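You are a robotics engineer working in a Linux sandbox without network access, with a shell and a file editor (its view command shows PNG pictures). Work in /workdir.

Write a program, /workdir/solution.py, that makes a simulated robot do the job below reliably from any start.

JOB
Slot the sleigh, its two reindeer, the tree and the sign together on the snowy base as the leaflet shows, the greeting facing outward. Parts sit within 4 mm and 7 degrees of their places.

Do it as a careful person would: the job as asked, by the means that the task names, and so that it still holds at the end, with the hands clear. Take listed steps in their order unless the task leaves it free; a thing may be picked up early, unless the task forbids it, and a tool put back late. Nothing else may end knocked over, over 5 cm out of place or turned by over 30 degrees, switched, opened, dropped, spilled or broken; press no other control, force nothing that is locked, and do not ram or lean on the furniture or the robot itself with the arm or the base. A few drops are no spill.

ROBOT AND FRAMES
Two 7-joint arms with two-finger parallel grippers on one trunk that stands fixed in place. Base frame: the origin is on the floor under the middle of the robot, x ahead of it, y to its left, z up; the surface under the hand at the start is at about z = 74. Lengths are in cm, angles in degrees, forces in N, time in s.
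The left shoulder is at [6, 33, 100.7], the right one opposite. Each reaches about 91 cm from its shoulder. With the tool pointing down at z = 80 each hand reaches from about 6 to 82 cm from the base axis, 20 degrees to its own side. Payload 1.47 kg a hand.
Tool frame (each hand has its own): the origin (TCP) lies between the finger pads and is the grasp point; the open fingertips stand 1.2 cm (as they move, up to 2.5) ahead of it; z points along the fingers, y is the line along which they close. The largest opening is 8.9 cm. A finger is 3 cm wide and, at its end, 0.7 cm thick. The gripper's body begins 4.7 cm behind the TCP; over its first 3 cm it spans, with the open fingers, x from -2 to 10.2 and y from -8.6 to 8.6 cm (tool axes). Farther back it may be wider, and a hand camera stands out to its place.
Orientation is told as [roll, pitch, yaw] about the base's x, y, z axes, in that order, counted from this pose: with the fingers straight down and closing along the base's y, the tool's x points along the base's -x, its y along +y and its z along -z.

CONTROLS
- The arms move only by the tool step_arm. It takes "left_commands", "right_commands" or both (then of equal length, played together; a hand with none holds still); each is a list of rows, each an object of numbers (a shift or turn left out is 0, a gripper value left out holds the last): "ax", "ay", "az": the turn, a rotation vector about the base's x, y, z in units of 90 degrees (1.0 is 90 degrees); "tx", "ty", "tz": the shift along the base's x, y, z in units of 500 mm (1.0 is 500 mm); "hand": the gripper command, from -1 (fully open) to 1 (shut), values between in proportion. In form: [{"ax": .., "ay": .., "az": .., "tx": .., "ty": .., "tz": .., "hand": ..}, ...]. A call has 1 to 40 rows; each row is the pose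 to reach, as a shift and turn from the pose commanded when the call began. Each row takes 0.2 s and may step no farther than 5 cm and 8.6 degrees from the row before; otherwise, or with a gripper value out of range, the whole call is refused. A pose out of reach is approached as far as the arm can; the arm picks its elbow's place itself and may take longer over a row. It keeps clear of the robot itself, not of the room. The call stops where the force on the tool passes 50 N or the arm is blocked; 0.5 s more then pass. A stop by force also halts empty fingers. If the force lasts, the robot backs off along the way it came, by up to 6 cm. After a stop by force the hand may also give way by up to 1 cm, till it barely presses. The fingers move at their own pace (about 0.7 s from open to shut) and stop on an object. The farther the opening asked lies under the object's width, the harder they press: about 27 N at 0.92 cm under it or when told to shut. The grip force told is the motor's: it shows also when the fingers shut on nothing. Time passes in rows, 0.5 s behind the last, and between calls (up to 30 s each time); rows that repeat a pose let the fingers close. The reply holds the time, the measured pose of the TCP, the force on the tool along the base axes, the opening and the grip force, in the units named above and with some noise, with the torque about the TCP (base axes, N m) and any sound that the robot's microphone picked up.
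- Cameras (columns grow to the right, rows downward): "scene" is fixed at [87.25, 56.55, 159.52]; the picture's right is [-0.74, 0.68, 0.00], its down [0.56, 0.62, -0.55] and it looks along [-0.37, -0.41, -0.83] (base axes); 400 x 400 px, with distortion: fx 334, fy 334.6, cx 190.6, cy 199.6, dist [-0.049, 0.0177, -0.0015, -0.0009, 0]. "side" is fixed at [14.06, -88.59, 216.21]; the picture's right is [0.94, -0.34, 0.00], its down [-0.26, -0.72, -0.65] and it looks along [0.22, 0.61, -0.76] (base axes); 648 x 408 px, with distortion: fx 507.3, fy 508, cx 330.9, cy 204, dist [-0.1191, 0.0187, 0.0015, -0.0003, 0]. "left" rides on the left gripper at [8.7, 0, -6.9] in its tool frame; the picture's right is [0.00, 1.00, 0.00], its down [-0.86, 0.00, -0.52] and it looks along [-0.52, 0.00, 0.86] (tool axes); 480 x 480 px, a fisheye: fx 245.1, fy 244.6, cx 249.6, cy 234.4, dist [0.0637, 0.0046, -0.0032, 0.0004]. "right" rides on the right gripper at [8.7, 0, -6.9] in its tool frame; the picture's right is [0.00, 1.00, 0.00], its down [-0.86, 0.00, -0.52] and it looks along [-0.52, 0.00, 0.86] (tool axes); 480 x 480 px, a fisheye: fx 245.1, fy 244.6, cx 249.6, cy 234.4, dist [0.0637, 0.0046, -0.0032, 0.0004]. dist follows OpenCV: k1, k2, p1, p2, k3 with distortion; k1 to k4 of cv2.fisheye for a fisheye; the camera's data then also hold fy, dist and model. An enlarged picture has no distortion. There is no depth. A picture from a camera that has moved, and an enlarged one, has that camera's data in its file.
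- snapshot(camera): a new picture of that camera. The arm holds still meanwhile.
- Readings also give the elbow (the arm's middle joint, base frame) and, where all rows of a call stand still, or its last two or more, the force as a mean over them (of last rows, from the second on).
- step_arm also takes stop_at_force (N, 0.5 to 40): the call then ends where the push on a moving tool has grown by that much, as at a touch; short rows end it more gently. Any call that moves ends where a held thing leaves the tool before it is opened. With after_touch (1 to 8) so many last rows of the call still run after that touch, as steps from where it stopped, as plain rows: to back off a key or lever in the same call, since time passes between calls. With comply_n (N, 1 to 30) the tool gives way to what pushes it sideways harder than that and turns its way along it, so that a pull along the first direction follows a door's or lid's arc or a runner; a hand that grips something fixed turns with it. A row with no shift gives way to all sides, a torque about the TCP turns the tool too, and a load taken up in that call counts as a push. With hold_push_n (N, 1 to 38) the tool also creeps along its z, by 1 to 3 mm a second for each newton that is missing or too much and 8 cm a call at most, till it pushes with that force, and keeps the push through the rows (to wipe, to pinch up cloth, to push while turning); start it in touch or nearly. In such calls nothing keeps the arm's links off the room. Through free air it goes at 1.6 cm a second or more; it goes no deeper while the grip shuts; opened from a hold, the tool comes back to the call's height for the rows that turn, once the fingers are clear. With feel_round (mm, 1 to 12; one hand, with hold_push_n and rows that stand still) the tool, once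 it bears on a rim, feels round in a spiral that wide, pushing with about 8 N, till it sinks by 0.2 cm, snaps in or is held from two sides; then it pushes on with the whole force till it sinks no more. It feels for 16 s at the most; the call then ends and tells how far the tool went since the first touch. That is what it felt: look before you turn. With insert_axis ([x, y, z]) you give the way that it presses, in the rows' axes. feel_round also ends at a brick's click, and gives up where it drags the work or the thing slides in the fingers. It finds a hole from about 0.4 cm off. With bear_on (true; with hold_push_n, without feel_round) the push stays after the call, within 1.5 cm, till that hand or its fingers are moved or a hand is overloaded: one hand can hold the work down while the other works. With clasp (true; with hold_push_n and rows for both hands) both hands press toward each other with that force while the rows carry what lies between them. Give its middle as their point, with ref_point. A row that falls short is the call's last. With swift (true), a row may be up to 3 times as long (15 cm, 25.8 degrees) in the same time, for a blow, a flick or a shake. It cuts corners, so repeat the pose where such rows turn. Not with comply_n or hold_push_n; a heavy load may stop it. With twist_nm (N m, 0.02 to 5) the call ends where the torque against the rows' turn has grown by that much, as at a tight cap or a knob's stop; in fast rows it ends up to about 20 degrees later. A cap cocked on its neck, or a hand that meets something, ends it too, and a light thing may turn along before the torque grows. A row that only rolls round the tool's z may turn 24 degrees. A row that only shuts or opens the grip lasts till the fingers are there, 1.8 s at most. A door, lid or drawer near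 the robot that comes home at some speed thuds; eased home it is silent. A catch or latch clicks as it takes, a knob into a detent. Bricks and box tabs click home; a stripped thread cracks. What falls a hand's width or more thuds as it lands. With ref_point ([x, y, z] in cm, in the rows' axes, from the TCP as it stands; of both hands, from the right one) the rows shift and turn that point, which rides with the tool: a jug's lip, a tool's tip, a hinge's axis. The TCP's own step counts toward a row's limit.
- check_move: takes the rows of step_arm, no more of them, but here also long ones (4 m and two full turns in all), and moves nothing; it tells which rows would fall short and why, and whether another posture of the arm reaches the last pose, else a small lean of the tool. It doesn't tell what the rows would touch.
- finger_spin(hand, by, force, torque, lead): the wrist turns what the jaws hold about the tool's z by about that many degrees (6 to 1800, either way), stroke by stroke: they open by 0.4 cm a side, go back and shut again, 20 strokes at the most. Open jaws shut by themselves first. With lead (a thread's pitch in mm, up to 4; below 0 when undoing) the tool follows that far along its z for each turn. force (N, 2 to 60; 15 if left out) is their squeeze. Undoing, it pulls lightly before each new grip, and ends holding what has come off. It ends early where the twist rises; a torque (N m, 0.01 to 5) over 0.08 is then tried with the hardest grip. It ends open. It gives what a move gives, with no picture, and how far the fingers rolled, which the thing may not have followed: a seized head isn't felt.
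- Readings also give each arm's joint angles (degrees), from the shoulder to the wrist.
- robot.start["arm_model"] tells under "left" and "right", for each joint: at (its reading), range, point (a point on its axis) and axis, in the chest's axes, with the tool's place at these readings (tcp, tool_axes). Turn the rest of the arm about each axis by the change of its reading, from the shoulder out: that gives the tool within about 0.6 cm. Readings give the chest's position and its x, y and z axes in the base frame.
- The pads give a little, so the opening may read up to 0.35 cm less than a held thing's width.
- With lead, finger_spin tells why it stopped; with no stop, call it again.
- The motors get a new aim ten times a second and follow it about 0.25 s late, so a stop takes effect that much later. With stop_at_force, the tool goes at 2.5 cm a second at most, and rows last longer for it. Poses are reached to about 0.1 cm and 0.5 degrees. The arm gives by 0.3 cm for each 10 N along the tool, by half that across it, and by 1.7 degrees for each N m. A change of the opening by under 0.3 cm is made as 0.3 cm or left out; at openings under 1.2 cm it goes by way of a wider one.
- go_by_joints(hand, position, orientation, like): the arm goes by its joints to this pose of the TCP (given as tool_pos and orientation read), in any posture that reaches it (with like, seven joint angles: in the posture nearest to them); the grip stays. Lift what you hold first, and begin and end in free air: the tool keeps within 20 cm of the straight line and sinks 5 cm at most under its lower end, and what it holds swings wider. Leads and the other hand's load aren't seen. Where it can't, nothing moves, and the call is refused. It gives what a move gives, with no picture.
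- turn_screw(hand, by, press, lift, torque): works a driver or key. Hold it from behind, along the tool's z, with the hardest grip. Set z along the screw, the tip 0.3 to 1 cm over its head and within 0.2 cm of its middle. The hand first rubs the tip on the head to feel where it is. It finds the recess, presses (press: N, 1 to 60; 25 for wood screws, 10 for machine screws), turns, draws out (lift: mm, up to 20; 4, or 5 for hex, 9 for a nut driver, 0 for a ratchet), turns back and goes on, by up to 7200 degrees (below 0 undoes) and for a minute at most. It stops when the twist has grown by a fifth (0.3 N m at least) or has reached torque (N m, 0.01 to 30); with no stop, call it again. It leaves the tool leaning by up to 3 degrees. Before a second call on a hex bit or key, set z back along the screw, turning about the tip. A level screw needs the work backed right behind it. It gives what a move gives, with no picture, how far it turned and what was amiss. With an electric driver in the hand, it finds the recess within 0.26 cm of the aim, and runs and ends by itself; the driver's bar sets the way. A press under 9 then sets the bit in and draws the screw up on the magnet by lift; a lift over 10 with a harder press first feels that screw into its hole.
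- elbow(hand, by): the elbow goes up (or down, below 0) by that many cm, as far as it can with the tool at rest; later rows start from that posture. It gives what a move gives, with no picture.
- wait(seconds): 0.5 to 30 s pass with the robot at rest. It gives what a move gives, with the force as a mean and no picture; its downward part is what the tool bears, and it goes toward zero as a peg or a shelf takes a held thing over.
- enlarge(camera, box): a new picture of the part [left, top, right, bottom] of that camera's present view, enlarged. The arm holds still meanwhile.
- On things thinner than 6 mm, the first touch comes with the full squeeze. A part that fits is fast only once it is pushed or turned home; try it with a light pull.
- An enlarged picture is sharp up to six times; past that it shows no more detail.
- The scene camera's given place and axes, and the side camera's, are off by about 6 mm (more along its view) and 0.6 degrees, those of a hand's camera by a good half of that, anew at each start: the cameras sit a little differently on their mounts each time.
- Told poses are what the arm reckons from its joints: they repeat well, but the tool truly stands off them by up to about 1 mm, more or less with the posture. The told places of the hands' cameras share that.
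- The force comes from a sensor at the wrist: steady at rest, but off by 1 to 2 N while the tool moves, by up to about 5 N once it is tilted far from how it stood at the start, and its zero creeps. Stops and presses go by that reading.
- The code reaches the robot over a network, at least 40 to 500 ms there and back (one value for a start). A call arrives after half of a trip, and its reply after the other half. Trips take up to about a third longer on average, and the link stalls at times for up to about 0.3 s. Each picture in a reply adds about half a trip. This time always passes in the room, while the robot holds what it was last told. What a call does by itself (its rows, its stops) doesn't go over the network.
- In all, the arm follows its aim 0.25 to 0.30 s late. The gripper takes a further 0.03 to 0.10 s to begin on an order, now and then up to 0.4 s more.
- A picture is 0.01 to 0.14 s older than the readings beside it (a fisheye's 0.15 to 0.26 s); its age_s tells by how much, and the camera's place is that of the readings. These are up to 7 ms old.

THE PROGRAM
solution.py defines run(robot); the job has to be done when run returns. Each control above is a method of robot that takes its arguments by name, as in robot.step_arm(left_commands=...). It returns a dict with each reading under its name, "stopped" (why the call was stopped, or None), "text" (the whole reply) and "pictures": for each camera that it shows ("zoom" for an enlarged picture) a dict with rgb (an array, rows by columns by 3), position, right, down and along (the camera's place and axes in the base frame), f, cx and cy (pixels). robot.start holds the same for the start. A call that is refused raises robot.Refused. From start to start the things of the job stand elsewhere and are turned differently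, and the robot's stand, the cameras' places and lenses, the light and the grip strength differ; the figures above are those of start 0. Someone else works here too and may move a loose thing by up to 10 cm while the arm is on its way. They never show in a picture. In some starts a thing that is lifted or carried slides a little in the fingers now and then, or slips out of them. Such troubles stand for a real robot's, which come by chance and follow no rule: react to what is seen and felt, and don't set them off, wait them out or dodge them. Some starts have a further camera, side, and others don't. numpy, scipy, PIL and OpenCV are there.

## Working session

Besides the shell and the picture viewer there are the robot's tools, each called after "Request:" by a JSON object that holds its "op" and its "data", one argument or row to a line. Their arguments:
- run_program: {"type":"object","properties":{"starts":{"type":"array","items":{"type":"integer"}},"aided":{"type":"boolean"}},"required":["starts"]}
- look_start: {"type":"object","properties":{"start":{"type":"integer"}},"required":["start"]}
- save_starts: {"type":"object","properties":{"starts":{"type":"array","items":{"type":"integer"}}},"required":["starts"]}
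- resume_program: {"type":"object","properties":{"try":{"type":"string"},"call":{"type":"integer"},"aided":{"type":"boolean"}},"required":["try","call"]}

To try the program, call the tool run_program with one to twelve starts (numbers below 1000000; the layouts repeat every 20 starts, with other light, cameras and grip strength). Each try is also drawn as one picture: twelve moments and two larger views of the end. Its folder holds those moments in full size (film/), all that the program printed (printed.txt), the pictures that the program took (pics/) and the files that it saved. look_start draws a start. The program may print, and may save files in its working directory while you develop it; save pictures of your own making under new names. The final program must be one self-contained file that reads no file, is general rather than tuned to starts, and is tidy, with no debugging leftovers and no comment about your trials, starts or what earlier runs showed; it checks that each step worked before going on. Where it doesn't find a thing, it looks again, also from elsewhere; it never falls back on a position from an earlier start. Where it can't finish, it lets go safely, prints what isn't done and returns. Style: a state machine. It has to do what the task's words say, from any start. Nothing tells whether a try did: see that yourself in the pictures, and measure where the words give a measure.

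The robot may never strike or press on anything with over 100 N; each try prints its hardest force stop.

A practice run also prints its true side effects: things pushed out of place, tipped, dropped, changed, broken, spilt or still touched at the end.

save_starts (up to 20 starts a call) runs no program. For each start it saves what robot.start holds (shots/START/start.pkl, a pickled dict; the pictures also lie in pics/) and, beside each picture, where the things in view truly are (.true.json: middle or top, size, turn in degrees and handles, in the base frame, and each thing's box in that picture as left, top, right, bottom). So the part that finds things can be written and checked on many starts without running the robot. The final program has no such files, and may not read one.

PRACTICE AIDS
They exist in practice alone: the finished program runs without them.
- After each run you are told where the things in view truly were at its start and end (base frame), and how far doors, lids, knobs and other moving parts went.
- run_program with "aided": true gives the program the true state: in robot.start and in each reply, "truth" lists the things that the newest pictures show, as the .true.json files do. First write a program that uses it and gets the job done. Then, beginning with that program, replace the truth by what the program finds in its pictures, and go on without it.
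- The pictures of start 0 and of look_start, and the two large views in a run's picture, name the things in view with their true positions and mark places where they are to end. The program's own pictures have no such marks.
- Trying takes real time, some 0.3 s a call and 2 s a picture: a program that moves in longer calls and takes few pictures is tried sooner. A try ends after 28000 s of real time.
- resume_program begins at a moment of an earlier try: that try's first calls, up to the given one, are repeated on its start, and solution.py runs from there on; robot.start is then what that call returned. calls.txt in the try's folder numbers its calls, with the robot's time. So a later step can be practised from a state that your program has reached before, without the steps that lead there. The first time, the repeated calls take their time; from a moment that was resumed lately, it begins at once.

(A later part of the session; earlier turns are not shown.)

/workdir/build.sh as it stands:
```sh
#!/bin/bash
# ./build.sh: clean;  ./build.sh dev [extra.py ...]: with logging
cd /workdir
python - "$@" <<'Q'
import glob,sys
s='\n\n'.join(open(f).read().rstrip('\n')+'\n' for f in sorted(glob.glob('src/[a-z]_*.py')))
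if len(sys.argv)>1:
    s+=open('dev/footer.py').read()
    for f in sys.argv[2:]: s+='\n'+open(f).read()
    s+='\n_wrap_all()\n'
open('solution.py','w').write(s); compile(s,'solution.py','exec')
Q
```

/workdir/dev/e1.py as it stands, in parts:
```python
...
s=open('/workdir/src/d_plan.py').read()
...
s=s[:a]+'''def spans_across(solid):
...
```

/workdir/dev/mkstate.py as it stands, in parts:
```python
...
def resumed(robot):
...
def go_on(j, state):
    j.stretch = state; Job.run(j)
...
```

```bash
cd /workdir; grep -nE "(SEEK|TOW|POSTPONE|CHOOSE) \('antlers', 13" runs/025_start48/log.txt | head -8;  grep -nE "(SEEK|TOW|POSTPONE|CHOOSE) \('antlers'" runs/024_start53/log.txt | tail -12; grep -nE "INSPECT|CHOOSE \('sign" runs/025_start50/log.txt; ls runs/025_start48 | grep -v "^v" ; tail -3 runs/025_start48/calls.txt; cat dev/h_state.py | head -c 300; echo; sed -n 530,545p runs/025_start48/calls.txt | cut -c1-150
```

```text
1095:1524.9 CHOOSE ('antlers', 13) #567
1096:1524.9 SEEK ('antlers', 13) #567
1122:1549.4 CHOOSE ('antlers', 13) #577
1124:1549.4 TOW ('antlers', 13) #577
1126:1549.4 POSTPONE ('antlers', 13) #577
1127:1549.4 CHOOSE ('antlers', 13) #577
1537:2185.3 SEEK ('antlers', 13) #800
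1586:2213.3 CHOOSE ('antlers', 13) #810
1598:1941.1 CHOOSE ('antlers', 14) #818
1626:1977.9 CHOOSE ('antlers', 14) #832
1627:1977.9 SEEK ('antlers', 13) #832
1648:2005.1 CHOOSE ('antlers', 13) #844
1649:2005.1 TOW ('antlers', 13) #844
1651:2005.1 POSTPONE ('antlers', 13) #844
1652:2005.1 CHOOSE ('antlers', 13) #844
1653:2005.1 SEEK ('antlers', 13) #844
1670:2040.7 CHOOSE ('antlers', 13) #853
1671:2040.7 TOW ('antlers', 13) #853
1673:2040.7 POSTPONE ('antlers', 13) #853
1679:2061.5 CHOOSE ('antlers', 13) #856
1427:1583.9 CHOOSE ('sign', 18) #679
1446:1601.2 CHOOSE ('sign', 18) #688
1458:1656.2 CHOOSE ('sign', 18) #697
1472:1675.8 CHOOSE ('sign', 18) #706
1513:1729.3 CHOOSE ('sign', 18) #728
1526:1744.8 CHOOSE ('sign', 18) #736
1592:1809.2 CHOOSE ('sign', 18) #769
1593:1809.2 INSPECT None #769
2845:3415.2 INSPECT None #1270
calls.txt
film
film.png
log.txt
pics
printed.txt
solution.py
states.pkl
884 2536.7 s step_arm
885 2537.1 s enlarge
886 2541.3 s step_arm
import base64
_STATE = pickle.loads(base64.b64decode(b'gASVqBkAAAAAAAB9lCiMBmJvZGllc5RdlChOjBZudW1weS5fY29yZS5tdWx0aWFycmF5lIwMX3JlY29uc3RydWN0lJOUjAVudW1weZSMB25kYXJyYXmUk5RLAIWUQwFilIeUUpQoSwFLBEsEhpRoBowFZHR5cGWUk5SMAmY4lImIh5RSlChLA4wBPJROTk5K/////0r/////SwB0lGKJQ4BTrqE2+aftP4lssw3vCti/AAAAAAAAA
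530 1449.0 s step_arm
531 1449.2 s enlarge
532 1449.9 s enlarge
533 1454.9 s step_arm
534 1455.1 s enlarge
535 1456.8 s step_arm
536 1459.4 s step_arm
537 1459.8 s enlarge
538 1460.5 s enlarge
539 1466.2 s step_arm
540 1467.9 s step_arm
541 1468.3 s enlarge
542 1470.8 s step_arm
543 1474.4 s step_arm
544 1475.6 s step_arm
545 1477.5 s step_arm
```

```bash
cd /workdir; export PYTHONDONTWRITEBYTECODE=1 OMP_NUM_THREADS=1; cat > dev/h_go.py <<'Q'
def run(robot):
    j = resumed(robot); _S['cap'] = _S['calls'] + 700; go_on(j, j.choose)
Q
cat > dev/S.sh <<'Q'
#!/bin/bash
cd /workdir; python dev/sum.py "$@" | sed -e 's/([^)]*s[01]\.[0-9]*)//g' -e 's/<TROUBLE the [a-z ]* slipped out>/DROP/g' -e 's/agcmiurk/OK/g' -e 's/agc meet  hand_over cmiurk/RELAY/g' | fold -w 230
Q
chmod +x dev/S.sh; python dev/mkstate.py 025_start48 567 && ./build.sh dev dev/h_state.py dev/h_go.py
```

```text
(no output)
```

Request:
{"op": "resume_program", "data": {
  "try": "025_start48",
  "call": 567,
  "aided": true
}}

```text
start 48: the program ran to its end; ended at 2412 s after 332 calls; force stops 0; side effects: none; picture: runs/026_start48/film.png
truly, at the start (base frame, cm): snowy base middle [52.2, -3.1, 74.8], turned 163.0 degrees; sleigh wall middle [71.8, 30.9, 80.5], turned -93.0 degrees; seat bearer middle [54.5, 36.8, 76.5], turned -93.0 degrees; sleigh wall middle [76.2, 30.7, 80.5], turned -93.0 degrees; seat bearer middle [54.1, 26.8, 76.5], turned -93.0 degrees; sleigh backrest middle [63.3, 36.4, 78.1], turned -93.0 degrees; sleigh dashboard middle [62.8, 26.4, 77.3], turned -93.0 degrees; sleigh seat middle [42.3, -35.8, 76.3], turned -85.0 degrees; short tree half middle [67.7, 36.2, 79.6], turned -93.0 degrees; tall tree half middle [67.2, 26.2, 80.3], turned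 -93.0 degrees; tree star middle [58.4, 24.8, 77.2], turned -93.0 degrees; greeting sign middle [58.8, 35.6, 76.8], turned -93.0 degrees; reindeer body middle [57.8, -30.7, 77.9], turned -85.0 degrees; reindeer leg piece middle [48.7, -28.2, 78.2], turned -85.0 degrees; reindeer leg piece middle [49.4, -35.1, 78.2], turned -85.0 degrees; antler piece middle [53.5, -31.7, 77.6], turned -85.0 degrees
truly, at the end (base frame, cm): snowy base middle [46.7, 0.8, 74.8], turned 161.0 degrees; sleigh wall middle [47.8, -2.3, 79.9], turned 161.0 degrees; seat bearer middle [50.9, -0.7, 78.9], turned -109.0 degrees; sleigh wall middle [49.4, 2.5, 79.9], turned 161.0 degrees; seat bearer middle [47.1, 0.6, 78.9], turned -109.0 degrees; sleigh backrest middle [53.7, -1.6, 82.1], turned -108.0 degrees; sleigh dashboard middle [44.4, 1.5, 80.6], turned -108.0 degrees; sleigh seat middle [49.0, 0.0, 79.8], turned -19.0 degrees; short tree half middle [60.7, -5.4, 79.0], turned 161.0 degrees; tall tree half middle [60.7, -5.4, 80.6], turned -109.0 degrees; tree star middle [60.7, -5.4, 85.3], turned 161.0 degrees; greeting sign middle [50.6, 5.5, 76.2], turned 161.0 degrees; reindeer body middle [35.1, 7.9, 81.1], turned 161.0 degrees; reindeer leg piece middle [37.5, 7.0, 77.6], turned -109.0 degrees; reindeer leg piece middle [34.5, 8.1, 77.6], turned -109.0 degrees; antler piece middle [32.8, 8.6, 84.3], turned -109.0 degrees
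All parts are in place.
```

```bash
cd /workdir; dev/S.sh 026
```

```text
026_start48  | antle13: seek {[34.4 4.93 77.8 ] slope 74 on base} tow  make_room  | body11: seek {[35.1 7.88 80.96] slope 89 on base}{right w 0.30 direct tilt 0}agc put_down  | leg8: seek {[34.42 8.15 77.47] slope 87 on base}{left
 w 0.30 direct tilt 2}agc put_down  | antle13: seek {[33.64 5.06 75.74] slope 0 on base} tow  seek {[34.18 9.8 75.73] slope 0 on base}{left w 5.80 relay tilt 0}agc put_down  | leg8: seek {[ 37.04 -17.63 74.15] slope 0 on None}{rig
ht w 3.04 relay tilt 0}RELAY | body11: seek {[37.67 22.86 76.52] slope 89 on None}{right w 0.30 direct tilt 0}OK | antle13: seek {[43.79 31.31 74.15] slope 0 on None}{left w 5.10 relay tilt 0}RELAY.. | tall 16:agcmiuFiurk. | sign1
8:agc read miurk | : inspect  restore  finish  
```

View /workdir/runs/026_start48/film.png

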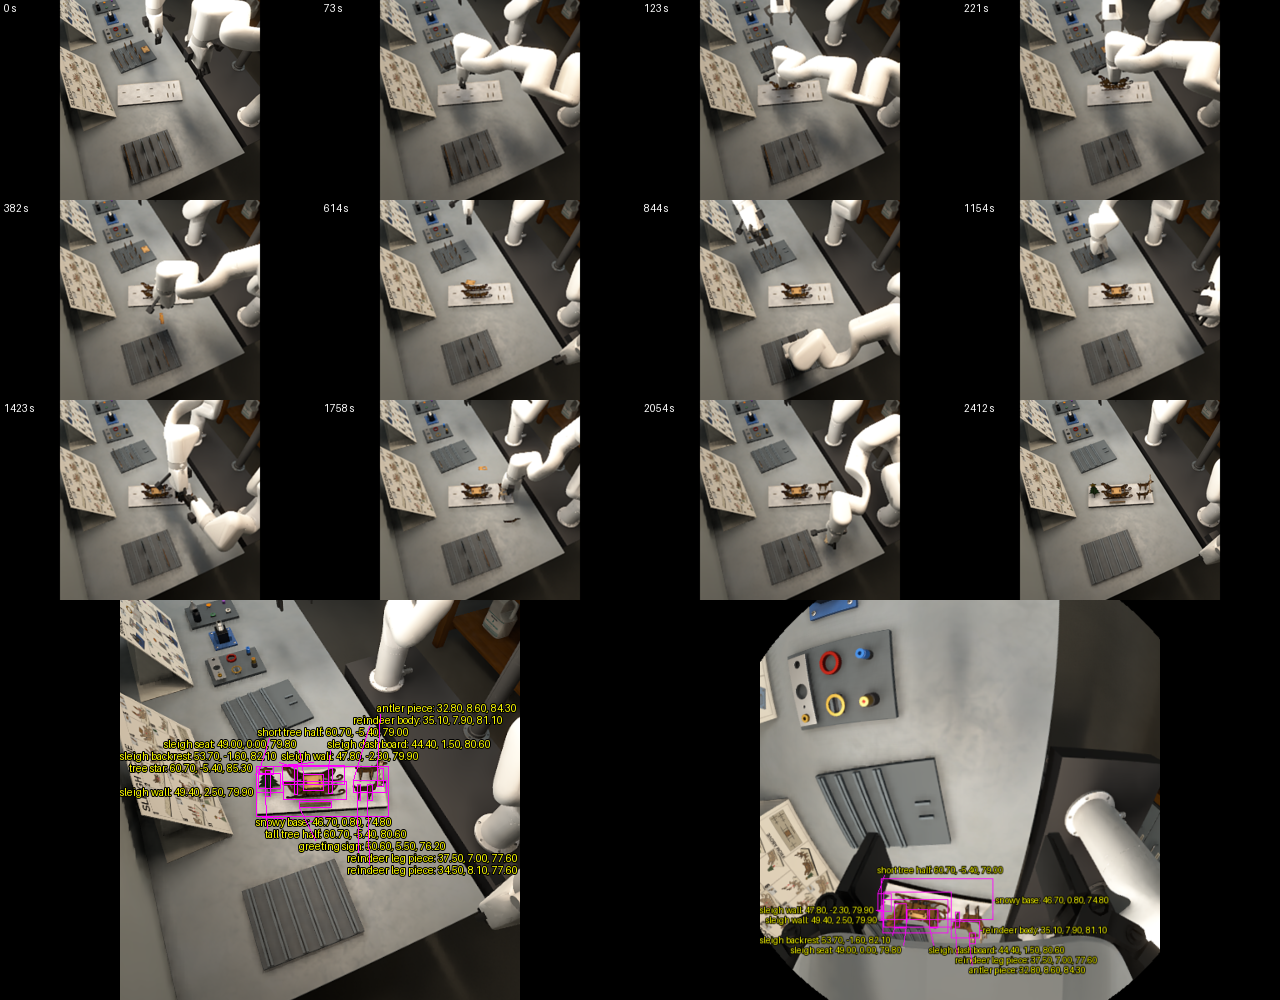

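```bash
cd /workdir; export PYTHONDONTWRITEBYTECODE=1 OMP_NUM_THREADS=1; cp -r src old/src_v5b; ./build.sh dev; df -h /workdir | tail -1; du -sh runs
```

```text
/dev/vda        252G  5.6G   76G   7% /
4.0G	runs
```

Request:
{"op": "run_program", "data": {
  "starts": [60,63,66,71,62,65,69,73]
}}

```text
start 60: the program ran to its end; ended at 1626 s after 666 calls; force stops 0; side effects: none; picture: runs/027_start60/film.png
truly, at the start (base frame, cm): snowy base middle [53.9, 12.2, 74.8], turned -1.0 degrees; sleigh wall middle [62.7, 43.4, 80.5], turned -96.0 degrees; seat bearer middle [45.7, 50.3, 76.5], turned -96.0 degrees; sleigh wall middle [67.1, 43.0, 80.5], turned -96.0 degrees; seat bearer middle [44.7, 40.4, 76.5], turned -96.0 degrees; sleigh backrest middle [54.5, 49.4, 78.1], turned -96.0 degrees; sleigh dashboard middle [53.5, 39.5, 77.3], turned -96.0 degrees; sleigh seat middle [41.2, -14.7, 76.3], turned -104.0 degrees; short tree half middle [58.8, 49.0, 79.6], turned -96.0 degrees; tall tree half middle [57.8, 39.0, 80.3], turned -96.0 degrees; tree star middle [48.9, 38.1, 77.2], turned -96.0 degrees; greeting sign middle [50.0, 48.9, 76.8], turned -96.0 degrees; reindeer body middle [57.5, -15.0, 77.9], turned -104.0 degrees; reindeer leg piece middle [49.7, -9.6, 78.2], turned -104.0 degrees; reindeer leg piece middle [48.0, -16.4, 78.2], turned -104.0 degrees; antler piece middle [53.0, -14.6, 77.6], turned -104.0 degrees
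truly, at the end (base frame, cm): snowy base middle [42.7, 6.6, 74.8], turned 0.0 degrees; sleigh wall middle [40.7, 9.1, 79.9], turned 0.0 degrees; seat bearer middle [38.3, 6.6, 78.9], turned -89.0 degrees; sleigh wall middle [40.7, 4.1, 79.9], turned 0.0 degrees; seat bearer middle [42.3, 6.6, 78.9], turned -89.0 degrees; sleigh backrest middle [35.3, 6.5, 82.1], turned -90.0 degrees; sleigh dashboard middle [45.1, 6.6, 80.6], turned -90.0 degrees; sleigh seat middle [40.3, 6.6, 79.8], turned 0.0 degrees; short tree half middle [27.5, 7.9, 79.0], turned -180.0 degrees; tall tree half middle [27.5, 7.9, 80.6], turned -90.0 degrees; tree star middle [27.5, 7.9, 85.3], turned -180.0 degrees; greeting sign middle [40.6, 0.9, 76.2], turned 1.0 degrees; reindeer body middle [56.0, 3.7, 81.1], turned 0.0 degrees; reindeer leg piece middle [53.4, 3.7, 77.6], turned -90.0 degrees; reindeer leg piece middle [56.6, 3.7, 77.6], turned -90.0 degrees; antler piece middle [58.4, 3.7, 84.3], turned -90.0 degrees
Trouble: the leg slipped out
Trouble: the right arm did not get there
Trouble: the leg slipped out
Trouble: the leg slipped out
Trouble: the leg slipped out
Trouble: the leg slipped out
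All parts are in place.

start 63: the program ran to its end; ended at 1275 s after 536 calls; force stops 0; side effects: none; picture: runs/027_start63/film.png
truly, at the start (base frame, cm): snowy base middle [61.8, 0.8, 74.8], turned -44.0 degrees; sleigh wall middle [65.7, 32.5, 80.5], turned -91.0 degrees; seat bearer middle [48.2, 38.1, 76.5], turned -91.0 degrees; sleigh wall middle [70.1, 32.4, 80.5], turned -91.0 degrees; seat bearer middle [48.0, 28.1, 76.5], turned -91.0 degrees; sleigh backrest middle [57.0, 37.9, 78.1], turned -91.0 degrees; sleigh dashboard middle [56.8, 27.9, 77.3], turned -91.0 degrees; sleigh seat middle [48.6, -33.5, 76.3], turned -87.0 degrees; short tree half middle [61.4, 37.8, 79.6], turned -91.0 degrees; tall tree half middle [61.2, 27.8, 80.3], turned -91.0 degrees; tree star middle [52.4, 26.2, 77.2], turned -91.0 degrees; greeting sign middle [52.6, 37.0, 76.8], turned -91.0 degrees; reindeer body middle [64.3, -29.0, 77.9], turned -87.0 degrees; reindeer leg piece middle [55.3, -26.1, 78.2], turned -87.0 degrees; reindeer leg piece middle [55.7, -33.1, 78.2], turned -87.0 degrees; antler piece middle [59.9, -29.9, 77.6], turned -87.0 degrees
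truly, at the end (base frame, cm): snowy base middle [56.0, 0.1, 74.8], turned -43.0 degrees; sleigh wall middle [56.2, 3.3, 79.9], turned -43.0 degrees; seat bearer middle [52.8, 3.1, 78.9], turned -133.0 degrees; sleigh wall middle [52.8, -0.4, 79.9], turned -43.0 degrees; seat bearer middle [55.7, 0.3, 78.9], turned -133.0 degrees; sleigh backrest middle [50.6, 5.2, 82.1], turned -133.0 degrees; sleigh dashboard middle [57.7, -1.6, 80.6], turned -133.0 degrees; sleigh seat middle [54.2, 1.7, 79.8], turned -43.0 degrees; short tree half middle [45.9, 11.5, 79.0], turned -43.0 degrees; tall tree half middle [45.9, 11.5, 80.6], turned -133.0 degrees; tree star middle [45.9, 11.5, 85.3], turned -43.0 degrees; greeting sign middle [50.4, -2.6, 76.2], turned -43.0 degrees; reindeer body middle [63.6, -11.2, 81.1], turned -43.0 degrees; reindeer leg piece middle [61.7, -9.5, 77.6], turned -133.0 degrees; reindeer leg piece middle [64.0, -11.7, 77.6], turned -133.0 degrees; antler piece middle [65.3, -12.9, 84.3], turned -133.0 degrees
All parts are in place.

start 66: the program ran to its end; ended at 1356 s after 566 calls; force stops 0; side effects: none; picture: runs/027_start66/film.png
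truly, at the start (base frame, cm): snowy base middle [65.3, 6.0, 74.8], turned -162.0 degrees; sleigh wall middle [75.8, 44.6, 80.5], turned -78.0 degrees; seat bearer middle [57.5, 46.1, 76.5], turned -78.0 degrees; sleigh wall middle [80.1, 45.5, 80.5], turned -78.0 degrees; seat bearer middle [59.5, 36.3, 76.5], turned -78.0 degrees; sleigh backrest middle [66.1, 47.9, 78.1], turned -78.0 degrees; sleigh dashboard middle [68.2, 38.1, 77.3], turned -78.0 degrees; sleigh seat middle [57.9, -25.8, 76.3], turned -71.0 degrees; short tree half middle [70.4, 48.8, 79.6], turned -78.0 degrees; tall tree half middle [72.5, 39.0, 80.3], turned -78.0 degrees; tree star middle [64.2, 35.4, 77.2], turned -78.0 degrees; greeting sign middle [62.0, 46.0, 76.8], turned -78.0 degrees; reindeer body middle [71.8, -17.2, 77.9], turned -71.0 degrees; reindeer leg piece middle [62.3, -16.8, 78.2], turned -71.0 degrees; reindeer leg piece middle [64.6, -23.5, 78.2], turned -71.0 degrees; antler piece middle [67.8, -19.2, 77.6], turned -71.0 degrees
truly, at the end (base frame, cm): snowy base middle [54.9, 9.8, 74.8], turned -166.0 degrees; sleigh wall middle [57.4, 7.8, 79.9], turned -166.0 degrees; seat bearer middle [59.1, 10.8, 78.9], turned -77.0 degrees; sleigh wall middle [56.2, 12.7, 79.9], turned -166.0 degrees; seat bearer middle [55.3, 9.9, 78.9], turned -77.0 degrees; sleigh backrest middle [62.0, 11.5, 82.1], turned -77.0 degrees; sleigh dashboard middle [52.5, 9.2, 80.6], turned -77.0 degrees; sleigh seat middle [57.2, 10.3, 79.8], turned 14.0 degrees; short tree half middle [70.0, 12.0, 79.0], turned -166.0 degrees; tall tree half middle [69.9, 12.0, 80.6], turned -76.0 degrees; tree star middle [70.0, 12.0, 85.3], turned -167.0 degrees; greeting sign middle [55.6, 15.8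, 76.2], turned -166.0 degrees; reindeer body middle [41.3, 9.6, 81.1], turned -167.0 degrees; reindeer leg piece middle [43.8, 10.2, 77.6], turned -76.0 degrees; reindeer leg piece middle [40.7, 9.5, 77.6], turned -76.0 degrees; antler piece middle [39.0, 9.1, 84.3], turned -76.0 degrees
All parts are in place.

start 71: the program crashed; ended at 2592 s after 1000 calls; force stops 0; side effects: sl dash is still touched; picture: runs/027_start71/film.png
truly, at the start (base frame, cm): snowy base middle [58.5, 8.0, 74.8], turned 27.0 degrees; sleigh wall middle [73.8, 37.7, 80.5], turned -84.0 degrees; seat bearer middle [55.7, 41.1, 76.5], turned -84.0 degrees; sleigh wall middle [78.1, 38.2, 80.5], turned -84.0 degrees; seat bearer middle [56.7, 31.2, 76.5], turned -84.0 degrees; sleigh backrest middle [64.5, 42.0, 78.1], turned -84.0 degrees; sleigh dashboard middle [65.5, 32.1, 77.3], turned -84.0 degrees; sleigh seat middle [58.6, -26.4, 76.3], turned -88.0 degrees; short tree half middle [68.9, 42.5, 79.6], turned -84.0 degrees; tall tree half middle [69.9, 32.5, 80.3], turned -84.0 degrees; tree star middle [61.3, 29.9, 77.2], turned -84.0 degrees; greeting sign middle [60.2, 40.6, 76.8], turned -84.0 degrees; reindeer body middle [74.4, -22.2, 77.9], turned -88.0 degrees; reindeer leg piece middle [65.5, -19.2, 78.2], turned -88.0 degrees; reindeer leg piece middle [65.7, -26.2, 78.2], turned -88.0 degrees; antler piece middle [70.0, -23.1, 77.6], turned -88.0 degrees
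truly, at the end (base frame, cm): snowy base middle [47.1, -2.7, 74.8], turned 31.0 degrees; sleigh wall middle [44.1, -1.6, 79.9], turned 31.0 degrees; seat bearer middle [43.4, -4.9, 78.9], turned -60.0 degrees; sleigh wall middle [46.7, -5.9, 79.9], turned 31.0 degrees; seat bearer middle [46.8, -2.9, 78.9], turned -60.0 degrees; sleigh backrest middle [40.8, -6.5, 82.1], turned -60.0 degrees; sleigh dashboard middle [49.2, -1.5, 80.8], turned -60.0 degrees; sleigh seat middle [43.6, -19.3, 74.1], turned -143.0 degrees; short tree half middle [34.7, -13.3, 75.8], turned -164.0 degrees; tall tree half middle [66.9, 32.3, 80.3], turned -86.0 degrees; tree star middle [58.2, 30.0, 77.2], turned -86.0 degrees; greeting sign middle [57.4, 40.4, 76.8], turned -86.0 degrees; reindeer body middle [60.2, 1.7, 81.1], turned 31.0 degrees; reindeer leg piece middle [57.9, 0.3, 77.6], turned -59.0 degrees; reindeer leg piece middle [60.6, 1.9, 77.6], turned -59.0 degrees; antler piece middle [62.3, 3.0, 84.2], turned -59.0 degrees
Trouble: the seat slipped out
Trouble: the seat slipped out
Trouble: the seat slipped out
Trouble: the leg slipped out
Trouble: the body slipped out
Trouble: the body slipped out
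Trouble: the short tree slipped out
Trouble: stopped in row 5 (right hand): the force on the tool changed by as much as was asked; the commanded pose now lies on the row's line, as far along as the tool got
call cap

start 62: the program ran to its end; ended at 1043 s after 502 calls; force stops 0; side effects: none; picture: runs/027_start62/film.png
truly, at the start (base frame, cm): snowy base middle [60.6, 12.4, 74.8], turned 11.0 degrees; sleigh wall middle [71.5, 48.9, 80.5], turned -89.0 degrees; seat bearer middle [53.8, 53.9, 76.5], turned -89.0 degrees; sleigh wall middle [75.9, 49.0, 80.5], turned -89.0 degrees; seat bearer middle [53.9, 43.9, 76.5], turned -89.0 degrees; sleigh backrest middle [62.6, 54.0, 78.1], turned -89.0 degrees; sleigh dashboard middle [62.7, 44.0, 77.3], turned -89.0 degrees; sleigh seat middle [51.8, -15.6, 76.3], turned -100.0 degrees; short tree half middle [67.0, 54.1, 79.6], turned -89.0 degrees; tall tree half middle [67.1, 44.1, 80.3], turned -89.0 degrees; tree star middle [58.3, 42.2, 77.2], turned -89.0 degrees; greeting sign middle [58.2, 52.9, 76.8], turned -89.0 degrees; reindeer body middle [68.1, -14.7, 77.9], turned -100.0 degrees; reindeer leg piece middle [60.0, -9.9, 78.2], turned -100.0 degrees; reindeer leg piece middle [58.8, -16.8, 78.2], turned -100.0 degrees; antler piece middle [63.6, -14.6, 77.6], turned -100.0 degrees
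truly, at the end (base frame, cm): snowy base middle [47.6, 5.5, 74.8], turned -8.0 degrees; sleigh wall middle [45.9, 8.3, 79.9], turned -8.0 degrees; seat bearer middle [43.2, 6.1, 78.9], turned -97.0 degrees; sleigh wall middle [45.3, 3.3, 79.9], turned -8.0 degrees; seat bearer middle [47.2, 5.6, 78.9], turned -97.0 degrees; sleigh backrest middle [40.3, 6.5, 82.1], turned -97.0 degrees; sleigh dashboard middle [50.0, 5.2, 80.6], turned -97.0 degrees; sleigh seat middle [45.2, 5.9, 79.8], turned -7.0 degrees; short tree half middle [32.7, 8.9, 79.0], turned 172.0 degrees; tall tree half middle [32.7, 8.9, 80.6], turned -97.0 degrees; tree star middle [32.7, 8.9, 85.3], turned 173.0 degrees; greeting sign middle [44.7, 0.2, 76.2], turned -8.0 degrees; reindeer body middle [60.3, 0.8, 81.1], turned -7.0 degrees; reindeer leg piece middle [57.8, 1.2, 77.6], turned -97.0 degrees; reindeer leg piece middle [61.0, 0.7, 77.6], turned -98.0 degrees; antler piece middle [62.7, 0.5, 84.3], turned -97.0 degrees
All parts are in place.

start 65: the program ran to its end; ended at 934 s after 435 calls; force stops 0; side effects: none; picture: runs/027_start65/film.png
truly, at the start (base frame, cm): snowy base middle [52.0, -4.3, 74.8], turned 72.0 degrees; sleigh wall middle [69.8, 28.9, 80.5], turned -101.0 degrees; seat bearer middle [53.5, 37.3, 76.5], turned -101.0 degrees; sleigh wall middle [74.1, 28.0, 80.5], turned -101.0 degrees; seat bearer middle [51.6, 27.5, 76.5], turned -101.0 degrees; sleigh backrest middle [62.1, 35.6, 78.1], turned -101.0 degrees; sleigh dashboard middle [60.2, 25.8, 77.3], turned -101.0 degrees; sleigh seat middle [52.2, -40.0, 76.3], turned -81.0 degrees; short tree half middle [66.4, 34.8, 79.6], turned -101.0 degrees; tall tree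 half middle [64.6, 25.0, 80.3], turned -101.0 degrees; tree star middle [55.6, 24.9, 77.2], turned -101.0 degrees; greeting sign middle [57.6, 35.5, 76.8], turned -101.0 degrees; reindeer body middle [67.4, -34.0, 77.9], turned -81.0 degrees; reindeer leg piece middle [58.2, -32.0, 78.2], turned -81.0 degrees; reindeer leg piece middle [59.3, -38.9, 78.2], turned -81.0 degrees; antler piece middle [63.2, -35.3, 77.6], turned -81.0 degrees
truly, at the end (base frame, cm): snowy base middle [51.5, -4.4, 74.8], turned 73.0 degrees; sleigh wall middle [48.5, -5.6, 79.9], turned 73.0 degrees; seat bearer middle [50.2, -8.6, 78.9], turned 163.0 degrees; sleigh wall middle [53.3, -7.0, 79.9], turned 73.0 degrees; seat bearer middle [51.4, -4.8, 78.9], turned 163.0 degrees; sleigh backrest middle [49.3, -11.5, 82.1], turned 163.0 degrees; sleigh dashboard middle [52.2, -2.1, 80.6], turned 163.0 degrees; sleigh seat middle [50.8, -6.6, 79.8], turned -107.0 degrees; short tree half middle [45.7, -18.6, 79.0], turned -107.0 degrees; tall tree half middle [45.7, -18.6, 80.6], turned 163.0 degrees; tree star middle [45.7, -18.6, 85.3], turned -107.0 degrees; greeting sign middle [56.3, -8.2, 76.2], turned 73.0 degrees; reindeer body middle [58.2, 7.4, 81.1], turned 73.0 degrees; reindeer leg piece middle [57.5, 4.9, 77.6], turned -17.0 degrees; reindeer leg piece middle [58.4, 8.0, 77.6], turned -17.0 degrees; antler piece middle [58.9, 9.7, 84.3], turned -17.0 degrees
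All parts are in place.

start 69: the program ran to its end; ended at 1206 s after 548 calls; force stops 0; side effects: none; picture: runs/027_start69/film.png
truly, at the start (base frame, cm): snowy base middle [59.3, 12.9, 74.8], turned 19.0 degrees; sleigh wall middle [65.2, 48.4, 80.5], turned -58.0 degrees; seat bearer middle [47.5, 43.6, 76.5], turned -58.0 degrees; sleigh wall middle [69.0, 50.7, 80.5], turned -58.0 degrees; seat bearer middle [52.8, 35.1, 76.5], turned -58.0 degrees; sleigh backrest middle [55.0, 48.2, 78.1], turned -58.0 degrees; sleigh dashboard middle [60.3, 39.7, 77.3], turned -58.0 degrees; sleigh seat middle [59.7, -19.5, 76.3], turned -93.0 degrees; short tree half middle [58.7, 50.5, 79.6], turned -58.0 degrees; tall tree half middle [64.0, 42.0, 80.3], turned -58.0 degrees; tree star middle [57.5, 35.8, 77.2], turned -58.0 degrees; greeting sign middle [51.8, 45.0, 76.8], turned -58.0 degrees; reindeer body middle [75.8, -16.7, 77.9], turned -93.0 degrees; reindeer leg piece middle [67.2, -12.8, 78.2], turned -93.0 degrees; reindeer leg piece middle [66.8, -19.8, 78.2], turned -93.0 degrees; antler piece middle [71.4, -17.1, 77.6], turned -93.0 degrees
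truly, at the end (base frame, cm): snowy base middle [47.4, 1.5, 74.8], turned -3.0 degrees; sleigh wall middle [45.5, 4.1, 79.9], turned -3.0 degrees; seat bearer middle [43.0, 1.8, 78.9], turned -93.0 degrees; sleigh wall middle [45.3, -0.9, 79.9], turned -3.0 degrees; seat bearer middle [47.0, 1.6, 78.9], turned -93.0 degrees; sleigh backrest middle [40.0, 1.9, 82.1], turned -93.0 degrees; sleigh dashboard middle [49.8, 1.4, 80.6], turned -93.0 degrees; sleigh seat middle [45.1, 1.7, 79.8], turned -3.0 degrees; short tree half middle [32.3, 3.8, 79.0], turned 177.0 degrees; tall tree half middle [32.3, 3.8, 80.6], turned -93.0 degrees; tree star middle [32.3, 3.8, 85.3], turned 177.0 degrees; greeting sign middle [44.9, -4.0, 76.2], turned -3.0 degrees; reindeer body middle [60.5, -2.2, 81.1], turned -3.0 degrees; reindeer leg piece middle [58.0, -2.1, 77.6], turned -93.0 degrees; reindeer leg piece middle [61.2, -2.2, 77.6], turned -93.0 degrees; antler piece middle [62.9, -2.4, 84.3], turned -93.0 degrees
Trouble: the dashboard slipped out
Trouble: the dashboard slipped out
All parts are in place.

start 73: the program ran to its end; ended at 963 s after 472 calls; force stops 0; side effects: none; picture: runs/027_start73/film.png
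truly, at the start (base frame, cm): snowy base middle [59.1, 16.1, 74.8], turned -180.0 degrees; sleigh wall middle [70.2, 38.3, 80.5], turned -122.0 degrees; seat bearer middle [58.1, 52.2, 76.5], turned -122.0 degrees; sleigh wall middle [73.9, 36.0, 80.5], turned -122.0 degrees; seat bearer middle [52.8, 43.7, 76.5], turned -122.0 degrees; sleigh backrest middle [65.6, 47.4, 78.1], turned -122.0 degrees; sleigh dashboard middle [60.2, 39.0, 77.3], turned -122.0 degrees; sleigh seat middle [50.0, -14.0, 76.3], turned -56.0 degrees; short tree half middle [69.3, 45.1, 79.6], turned -122.0 degrees; tall tree half middle [63.9, 36.6, 80.3], turned -122.0 degrees; tree star middle [55.5, 39.9, 77.2], turned -122.0 degrees; greeting sign middle [61.3, 49.0, 76.8], turned -122.0 degrees; reindeer body middle [61.2, -2.2, 77.9], turned -56.0 degrees; reindeer leg piece middle [52.0, -4.3, 78.2], turned -56.0 degrees; reindeer leg piece middle [55.9, -10.1, 78.2], turned -56.0 degrees; antler piece middle [57.9, -5.2, 77.6], turned -56.0 degrees
truly, at the end (base frame, cm): snowy base middle [52.8, 16.3, 74.8], turned 178.0 degrees; sleigh wall middle [54.8, 13.7, 79.9], turned 178.0 degrees; seat bearer middle [57.3, 16.1, 78.9], turned -92.0 degrees; sleigh wall middle [54.9, 18.7, 79.9], turned 179.0 degrees; seat bearer middle [53.3, 16.2, 78.9], turned -92.0 degrees; sleigh backrest middle [60.2, 16.1, 82.1], turned -92.0 degrees; sleigh dashboard middle [50.5, 16.3, 80.6], turned -92.0 degrees; sleigh seat middle [55.3, 16.2, 79.8], turned -2.0 degrees; short tree half middle [68.0, 14.4, 79.0], turned 178.0 degrees; tall tree half middle [68.0, 14.4, 80.6], turned -91.0 degrees; tree star middle [68.0, 14.4, 85.3], turned 179.0 degrees; greeting sign middle [55.2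, 21.9, 76.2], turned 179.0 degrees; reindeer body middle [39.7, 19.6, 81.0], turned 178.0 degrees; reindeer leg piece middle [42.2, 19.5, 77.6], turned -92.0 degrees; reindeer leg piece middle [39.0, 19.6, 77.6], turned -92.0 degrees; antler piece middle [37.3, 19.7, 84.3], turned -92.0 degrees
All parts are in place.
```

```bash
cd /workdir; dev/S.sh 027
```

```text
027_start60  | : stretch  survey  calibrate  calibrate . | wall1: draw_base  | wall0:uiurk | wall1:agcmiuFiurk.. | seat4:agcmiuFiurk.. | leg7:agDROP seek {[ 49.42 -11.11 76.91] slope 89 on right rack} seek {[ 49.45 -11.12 76.88] s
lope 89 on right rack}{left w 0.30 relay tilt 9}RELAY. | leg9:agcmiuFiurk | leg10:agc<TROUBLE the right arm did not get there> recover cDROP seek {[43.43 -9.87 75.48] slope 0 on right rack}{left w 3.04 relay tilt 0}agc meet  hand_
over cDROP seek {[47.81 26.26 74.15] slope 0 on None}{left w 3.04 relay tilt 0}agc meet DROP seek {[48.55 24.04 74.15] slope 0 on None}{left w 5.70 relay tilt 0}agc meet  put_down  seek {[41.51 25.53 74.15] slope 0 on None}{left w
 6.04 relay tilt 0} tow  seek {[39.11 24.68 74.15] slope 0 on None}{left w 6.04 relay tilt 0}agc meet  hand_over cmDROP seek {[58.9 9.34 78.29] slope 71 on base}{left w 0.30 direct tilt 22}OK.... | short15:agcmiuFiurk | tall 16:ag
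cmiuFiurk. | sign18:agc read miurk | : inspect  restore  finish  

027_start62  | : stretch  survey  calibrate  calibrate . | wall1: draw_rack  draw_base  | wall0:uiuiurk... | seat4:agcmiuFiuiu{side 0.56}rk[seat -0.59 -0.12 0.34 1.0 -0.3 0.9 s0.93] seek {[45.1 5.38 80.07] slope 2 on base}{left w 
5.60 direct tilt 2}agiurk.. | leg7:agcmiuFiurk.. | leg10:OK..... | tall 16:agcmiuFiurk. | sign18:agc read miuFiurk | : inspect  restore  restore  finish  

027_start63  | : stretch  survey  calibrate  calibrate . | wall1: draw_base  | wall0:urk... | seat4:agcmiuFiuFiuFiu{side 0.52}rk... | leg8:OK....... | tall 16:agcmiuFiurk. | sign18:agc read miuFiurk | : inspect [seat 0.02 -0.11 -0
.01 -3.1 -0.3 -0.0 s0.92][antle 0.02 0.28 -0.09 -2.3 0.1 -0.2 s0.96] | body12: seek {[69.12 -7.84 81.04] slope 89 on base}{left w 0.30 direct tilt 13}agiurk[body 0.18 0.02 0.09 1.2 3.0 0.2 s0.99] seek {[69.12 -7.87 81.06] slope 89
 on base}{left w 0.30 direct tilt 11}agiurk | antle14: seek {[70.62 -9.36 84.18] slope 90 on base} | : inspect [seat 0.03 -0.10 -0.01 -3.1 -0.3 -0.2 s0.91] restore  finish  

027_start65  | : stretch  survey  calibrate  calibrate .... | seat4:OK.. | leg7:agcmiuFiurk. | leg9:agcmiuFiurk...... | tall 16:agcmiuFiurk. | sign18:agc read miurk | : inspect [seat -0.09 0.02 -0.13 -5.0 2.2 0.9 s0.93][antle 0.01
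 0.23 -0.09 -2.6 0.0 0.1 s0.90][tall  -0.02 0.02 0.23 -0.1 0.7 -0.0 s0.97] restore  finish  

027_start66  | : stretch  survey  calibrate  calibrate  | wall0: draw_rack OK | wall1: draw_rack  draw_base  | wall0:u lift cmiuFiurk.... | backr5:agcmiuFiurk. | leg7:agcmiuFiurk | leg8:OK | leg9:agcmiuFiurk | leg10:agcmiuFiurk. |
 body12: draw_rack OK | antle13:OK | antle14:OK. | tall 16:agcmiuFiurk. | sign18:agc read miurk | : inspect [antle -0.04 -0.23 -0.03 1.9 -0.1 0.4 s0.92] | body11: seek [antle -0.04 -0.27 -0.07 2.5 0.0 0.1 s0.73]{[41.14 9.61 80.9 ]
 slope 89 on base}{left w 0.30 direct tilt 1}agiurk | antle13: seek {[38.98 9.06 84.21] slope 90 on base} | : inspect  restore  restore  restore  finish  

027_start69  | : stretch  survey  calibrate  calibrate . | wall1: draw_base  | wall0:uiuiurk | wall1:agcmiuFiurk | beare2:OK.. | backr5:OK | dashb6:agcDROP seek {[58.3 10.68 74.88] slope 16 on None}{left w 6.60 relay tilt 16}agc m
eet DROP seek {[50.27 14.09 74.15] slope 0 on None}{left w 6.60 relay tilt 0}RELAY... | leg10:OK | body11: draw_rack OK | body12: draw_rack OK. | antle14: draw_rack OK. | tall 16:agcmiuFiurk. | sign18:agc read miurk | : inspect  r
estore  restore  finish  

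027_start71  | : stretch  survey  calibrate  calibrate . | wall1: draw_rack  draw_base  | wall0: lift ccmiurk | wall1: draw_base  | wall0:uiurk. | beare2:OK. | seat4:agcDROP seek {[ 51.46 -14.58 74.15] slope 0 on None}{left w 4.60
 relay tilt 0}agc meet DROP seek {[30.6 1.51 74.15] slope 0 on None} seek {[30.74 1.46 74.15] slope 0 on None}{right w 5.60 direct tilt 0}agcmDROP seek  give_up  recover  | backr5:OK[beare -0.04 -0.14 0.04 2.8 -1.3 1.0 s0.38][bear
e -0.04 -0.13 0.02 2.7 -1.5 0.8 s0.38] | beare3: seek {[46.88 -2.8 78.85] slope 90 on base}.. | leg8:agcDROP seek {[ 65.65 -26.13 78.02] slope 89 on right rack}{right w 0.30 direct tilt 0}OK... | body12: draw_rack agcDROP seek {[ 
71.91 -34.76 76.27] slope 0 on right rack}{right w 2.43 relay tilt 0}agc meet DROP seek {[ 48.29 -18.9 74.84] slope 13 on None}{left w 2.43 relay tilt 31}RELAY.. | short15:agcmDROP seek [beare -0.01 0.03 -0.17 1.5 0.1 -0.0 s0.32][
beare -0.02 0.13 1.00 -1.7 -0.1 0.3 s0.40]{[ 33.24 -10.37 79.5 ] slope 77 on base} | beare3: seek {[45.91 -4.09 75.4 ] slope 15 on base} tow  make_room  | dashb6: seek {[49.32 -1.34 80.54] slope 89 on base}{right w 0.30 direct til
t 0}agc put_down  | backr5: seek {[40.86 -6.35 81.95] slope 89 on base}{left w 0.30 direct tilt 1}agc put_down  | beare2: seek {[43.45 -4.81 78.88] slope 89 on base}{left w 0.30 direct tilt 0}agc put_down  | wall1: seek {[46.77 -5
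.73 79.84] slope 89 on base}{right w 0.30 direct tilt 0}ag<TROUBLE stopped in row 5 (right hand): the force on t> recover  seek {[46.74 -5.64 79.85] slope 88 on base}{left w 0.30 direct tilt 28}agc put_down  | beare3: seek {[ 53.1
2 -47.3 78.25] slope 77 on None} seek  give_up  recover  | wall1: seek {[ 42.25 -20.99 78.47] slope 60 on None}{right w 0.30 direct tilt 29}agcmiuFiurk | beare2: seek {[49.01 17.83 75.08] slope 89 on None}{right w 0.30 direct tilt
 0}OK | backr5: seek {[43.31 29.18 74.15] slope 0 on None}{left w 6.60 relay tilt 0}RELAY | dashb6: seek {[38.96 13.86 75.84] slope 89 on None}{left w 0.30 direct tilt 0}agcmiui 

027_start73  | : stretch  survey  calibrate  calibrate . | wall1: draw_base  | wall0:u lift cmiurk... | seat4:agcmiuFiuiuFiurk. | dashb6:OK | leg7:agcmiuFiurk........ | tall 16:agcmiuFiuFiurk | star17:agcmiuFiurk | sign18:agc read
 miuFiurk | : inspect  restore  finish  
```

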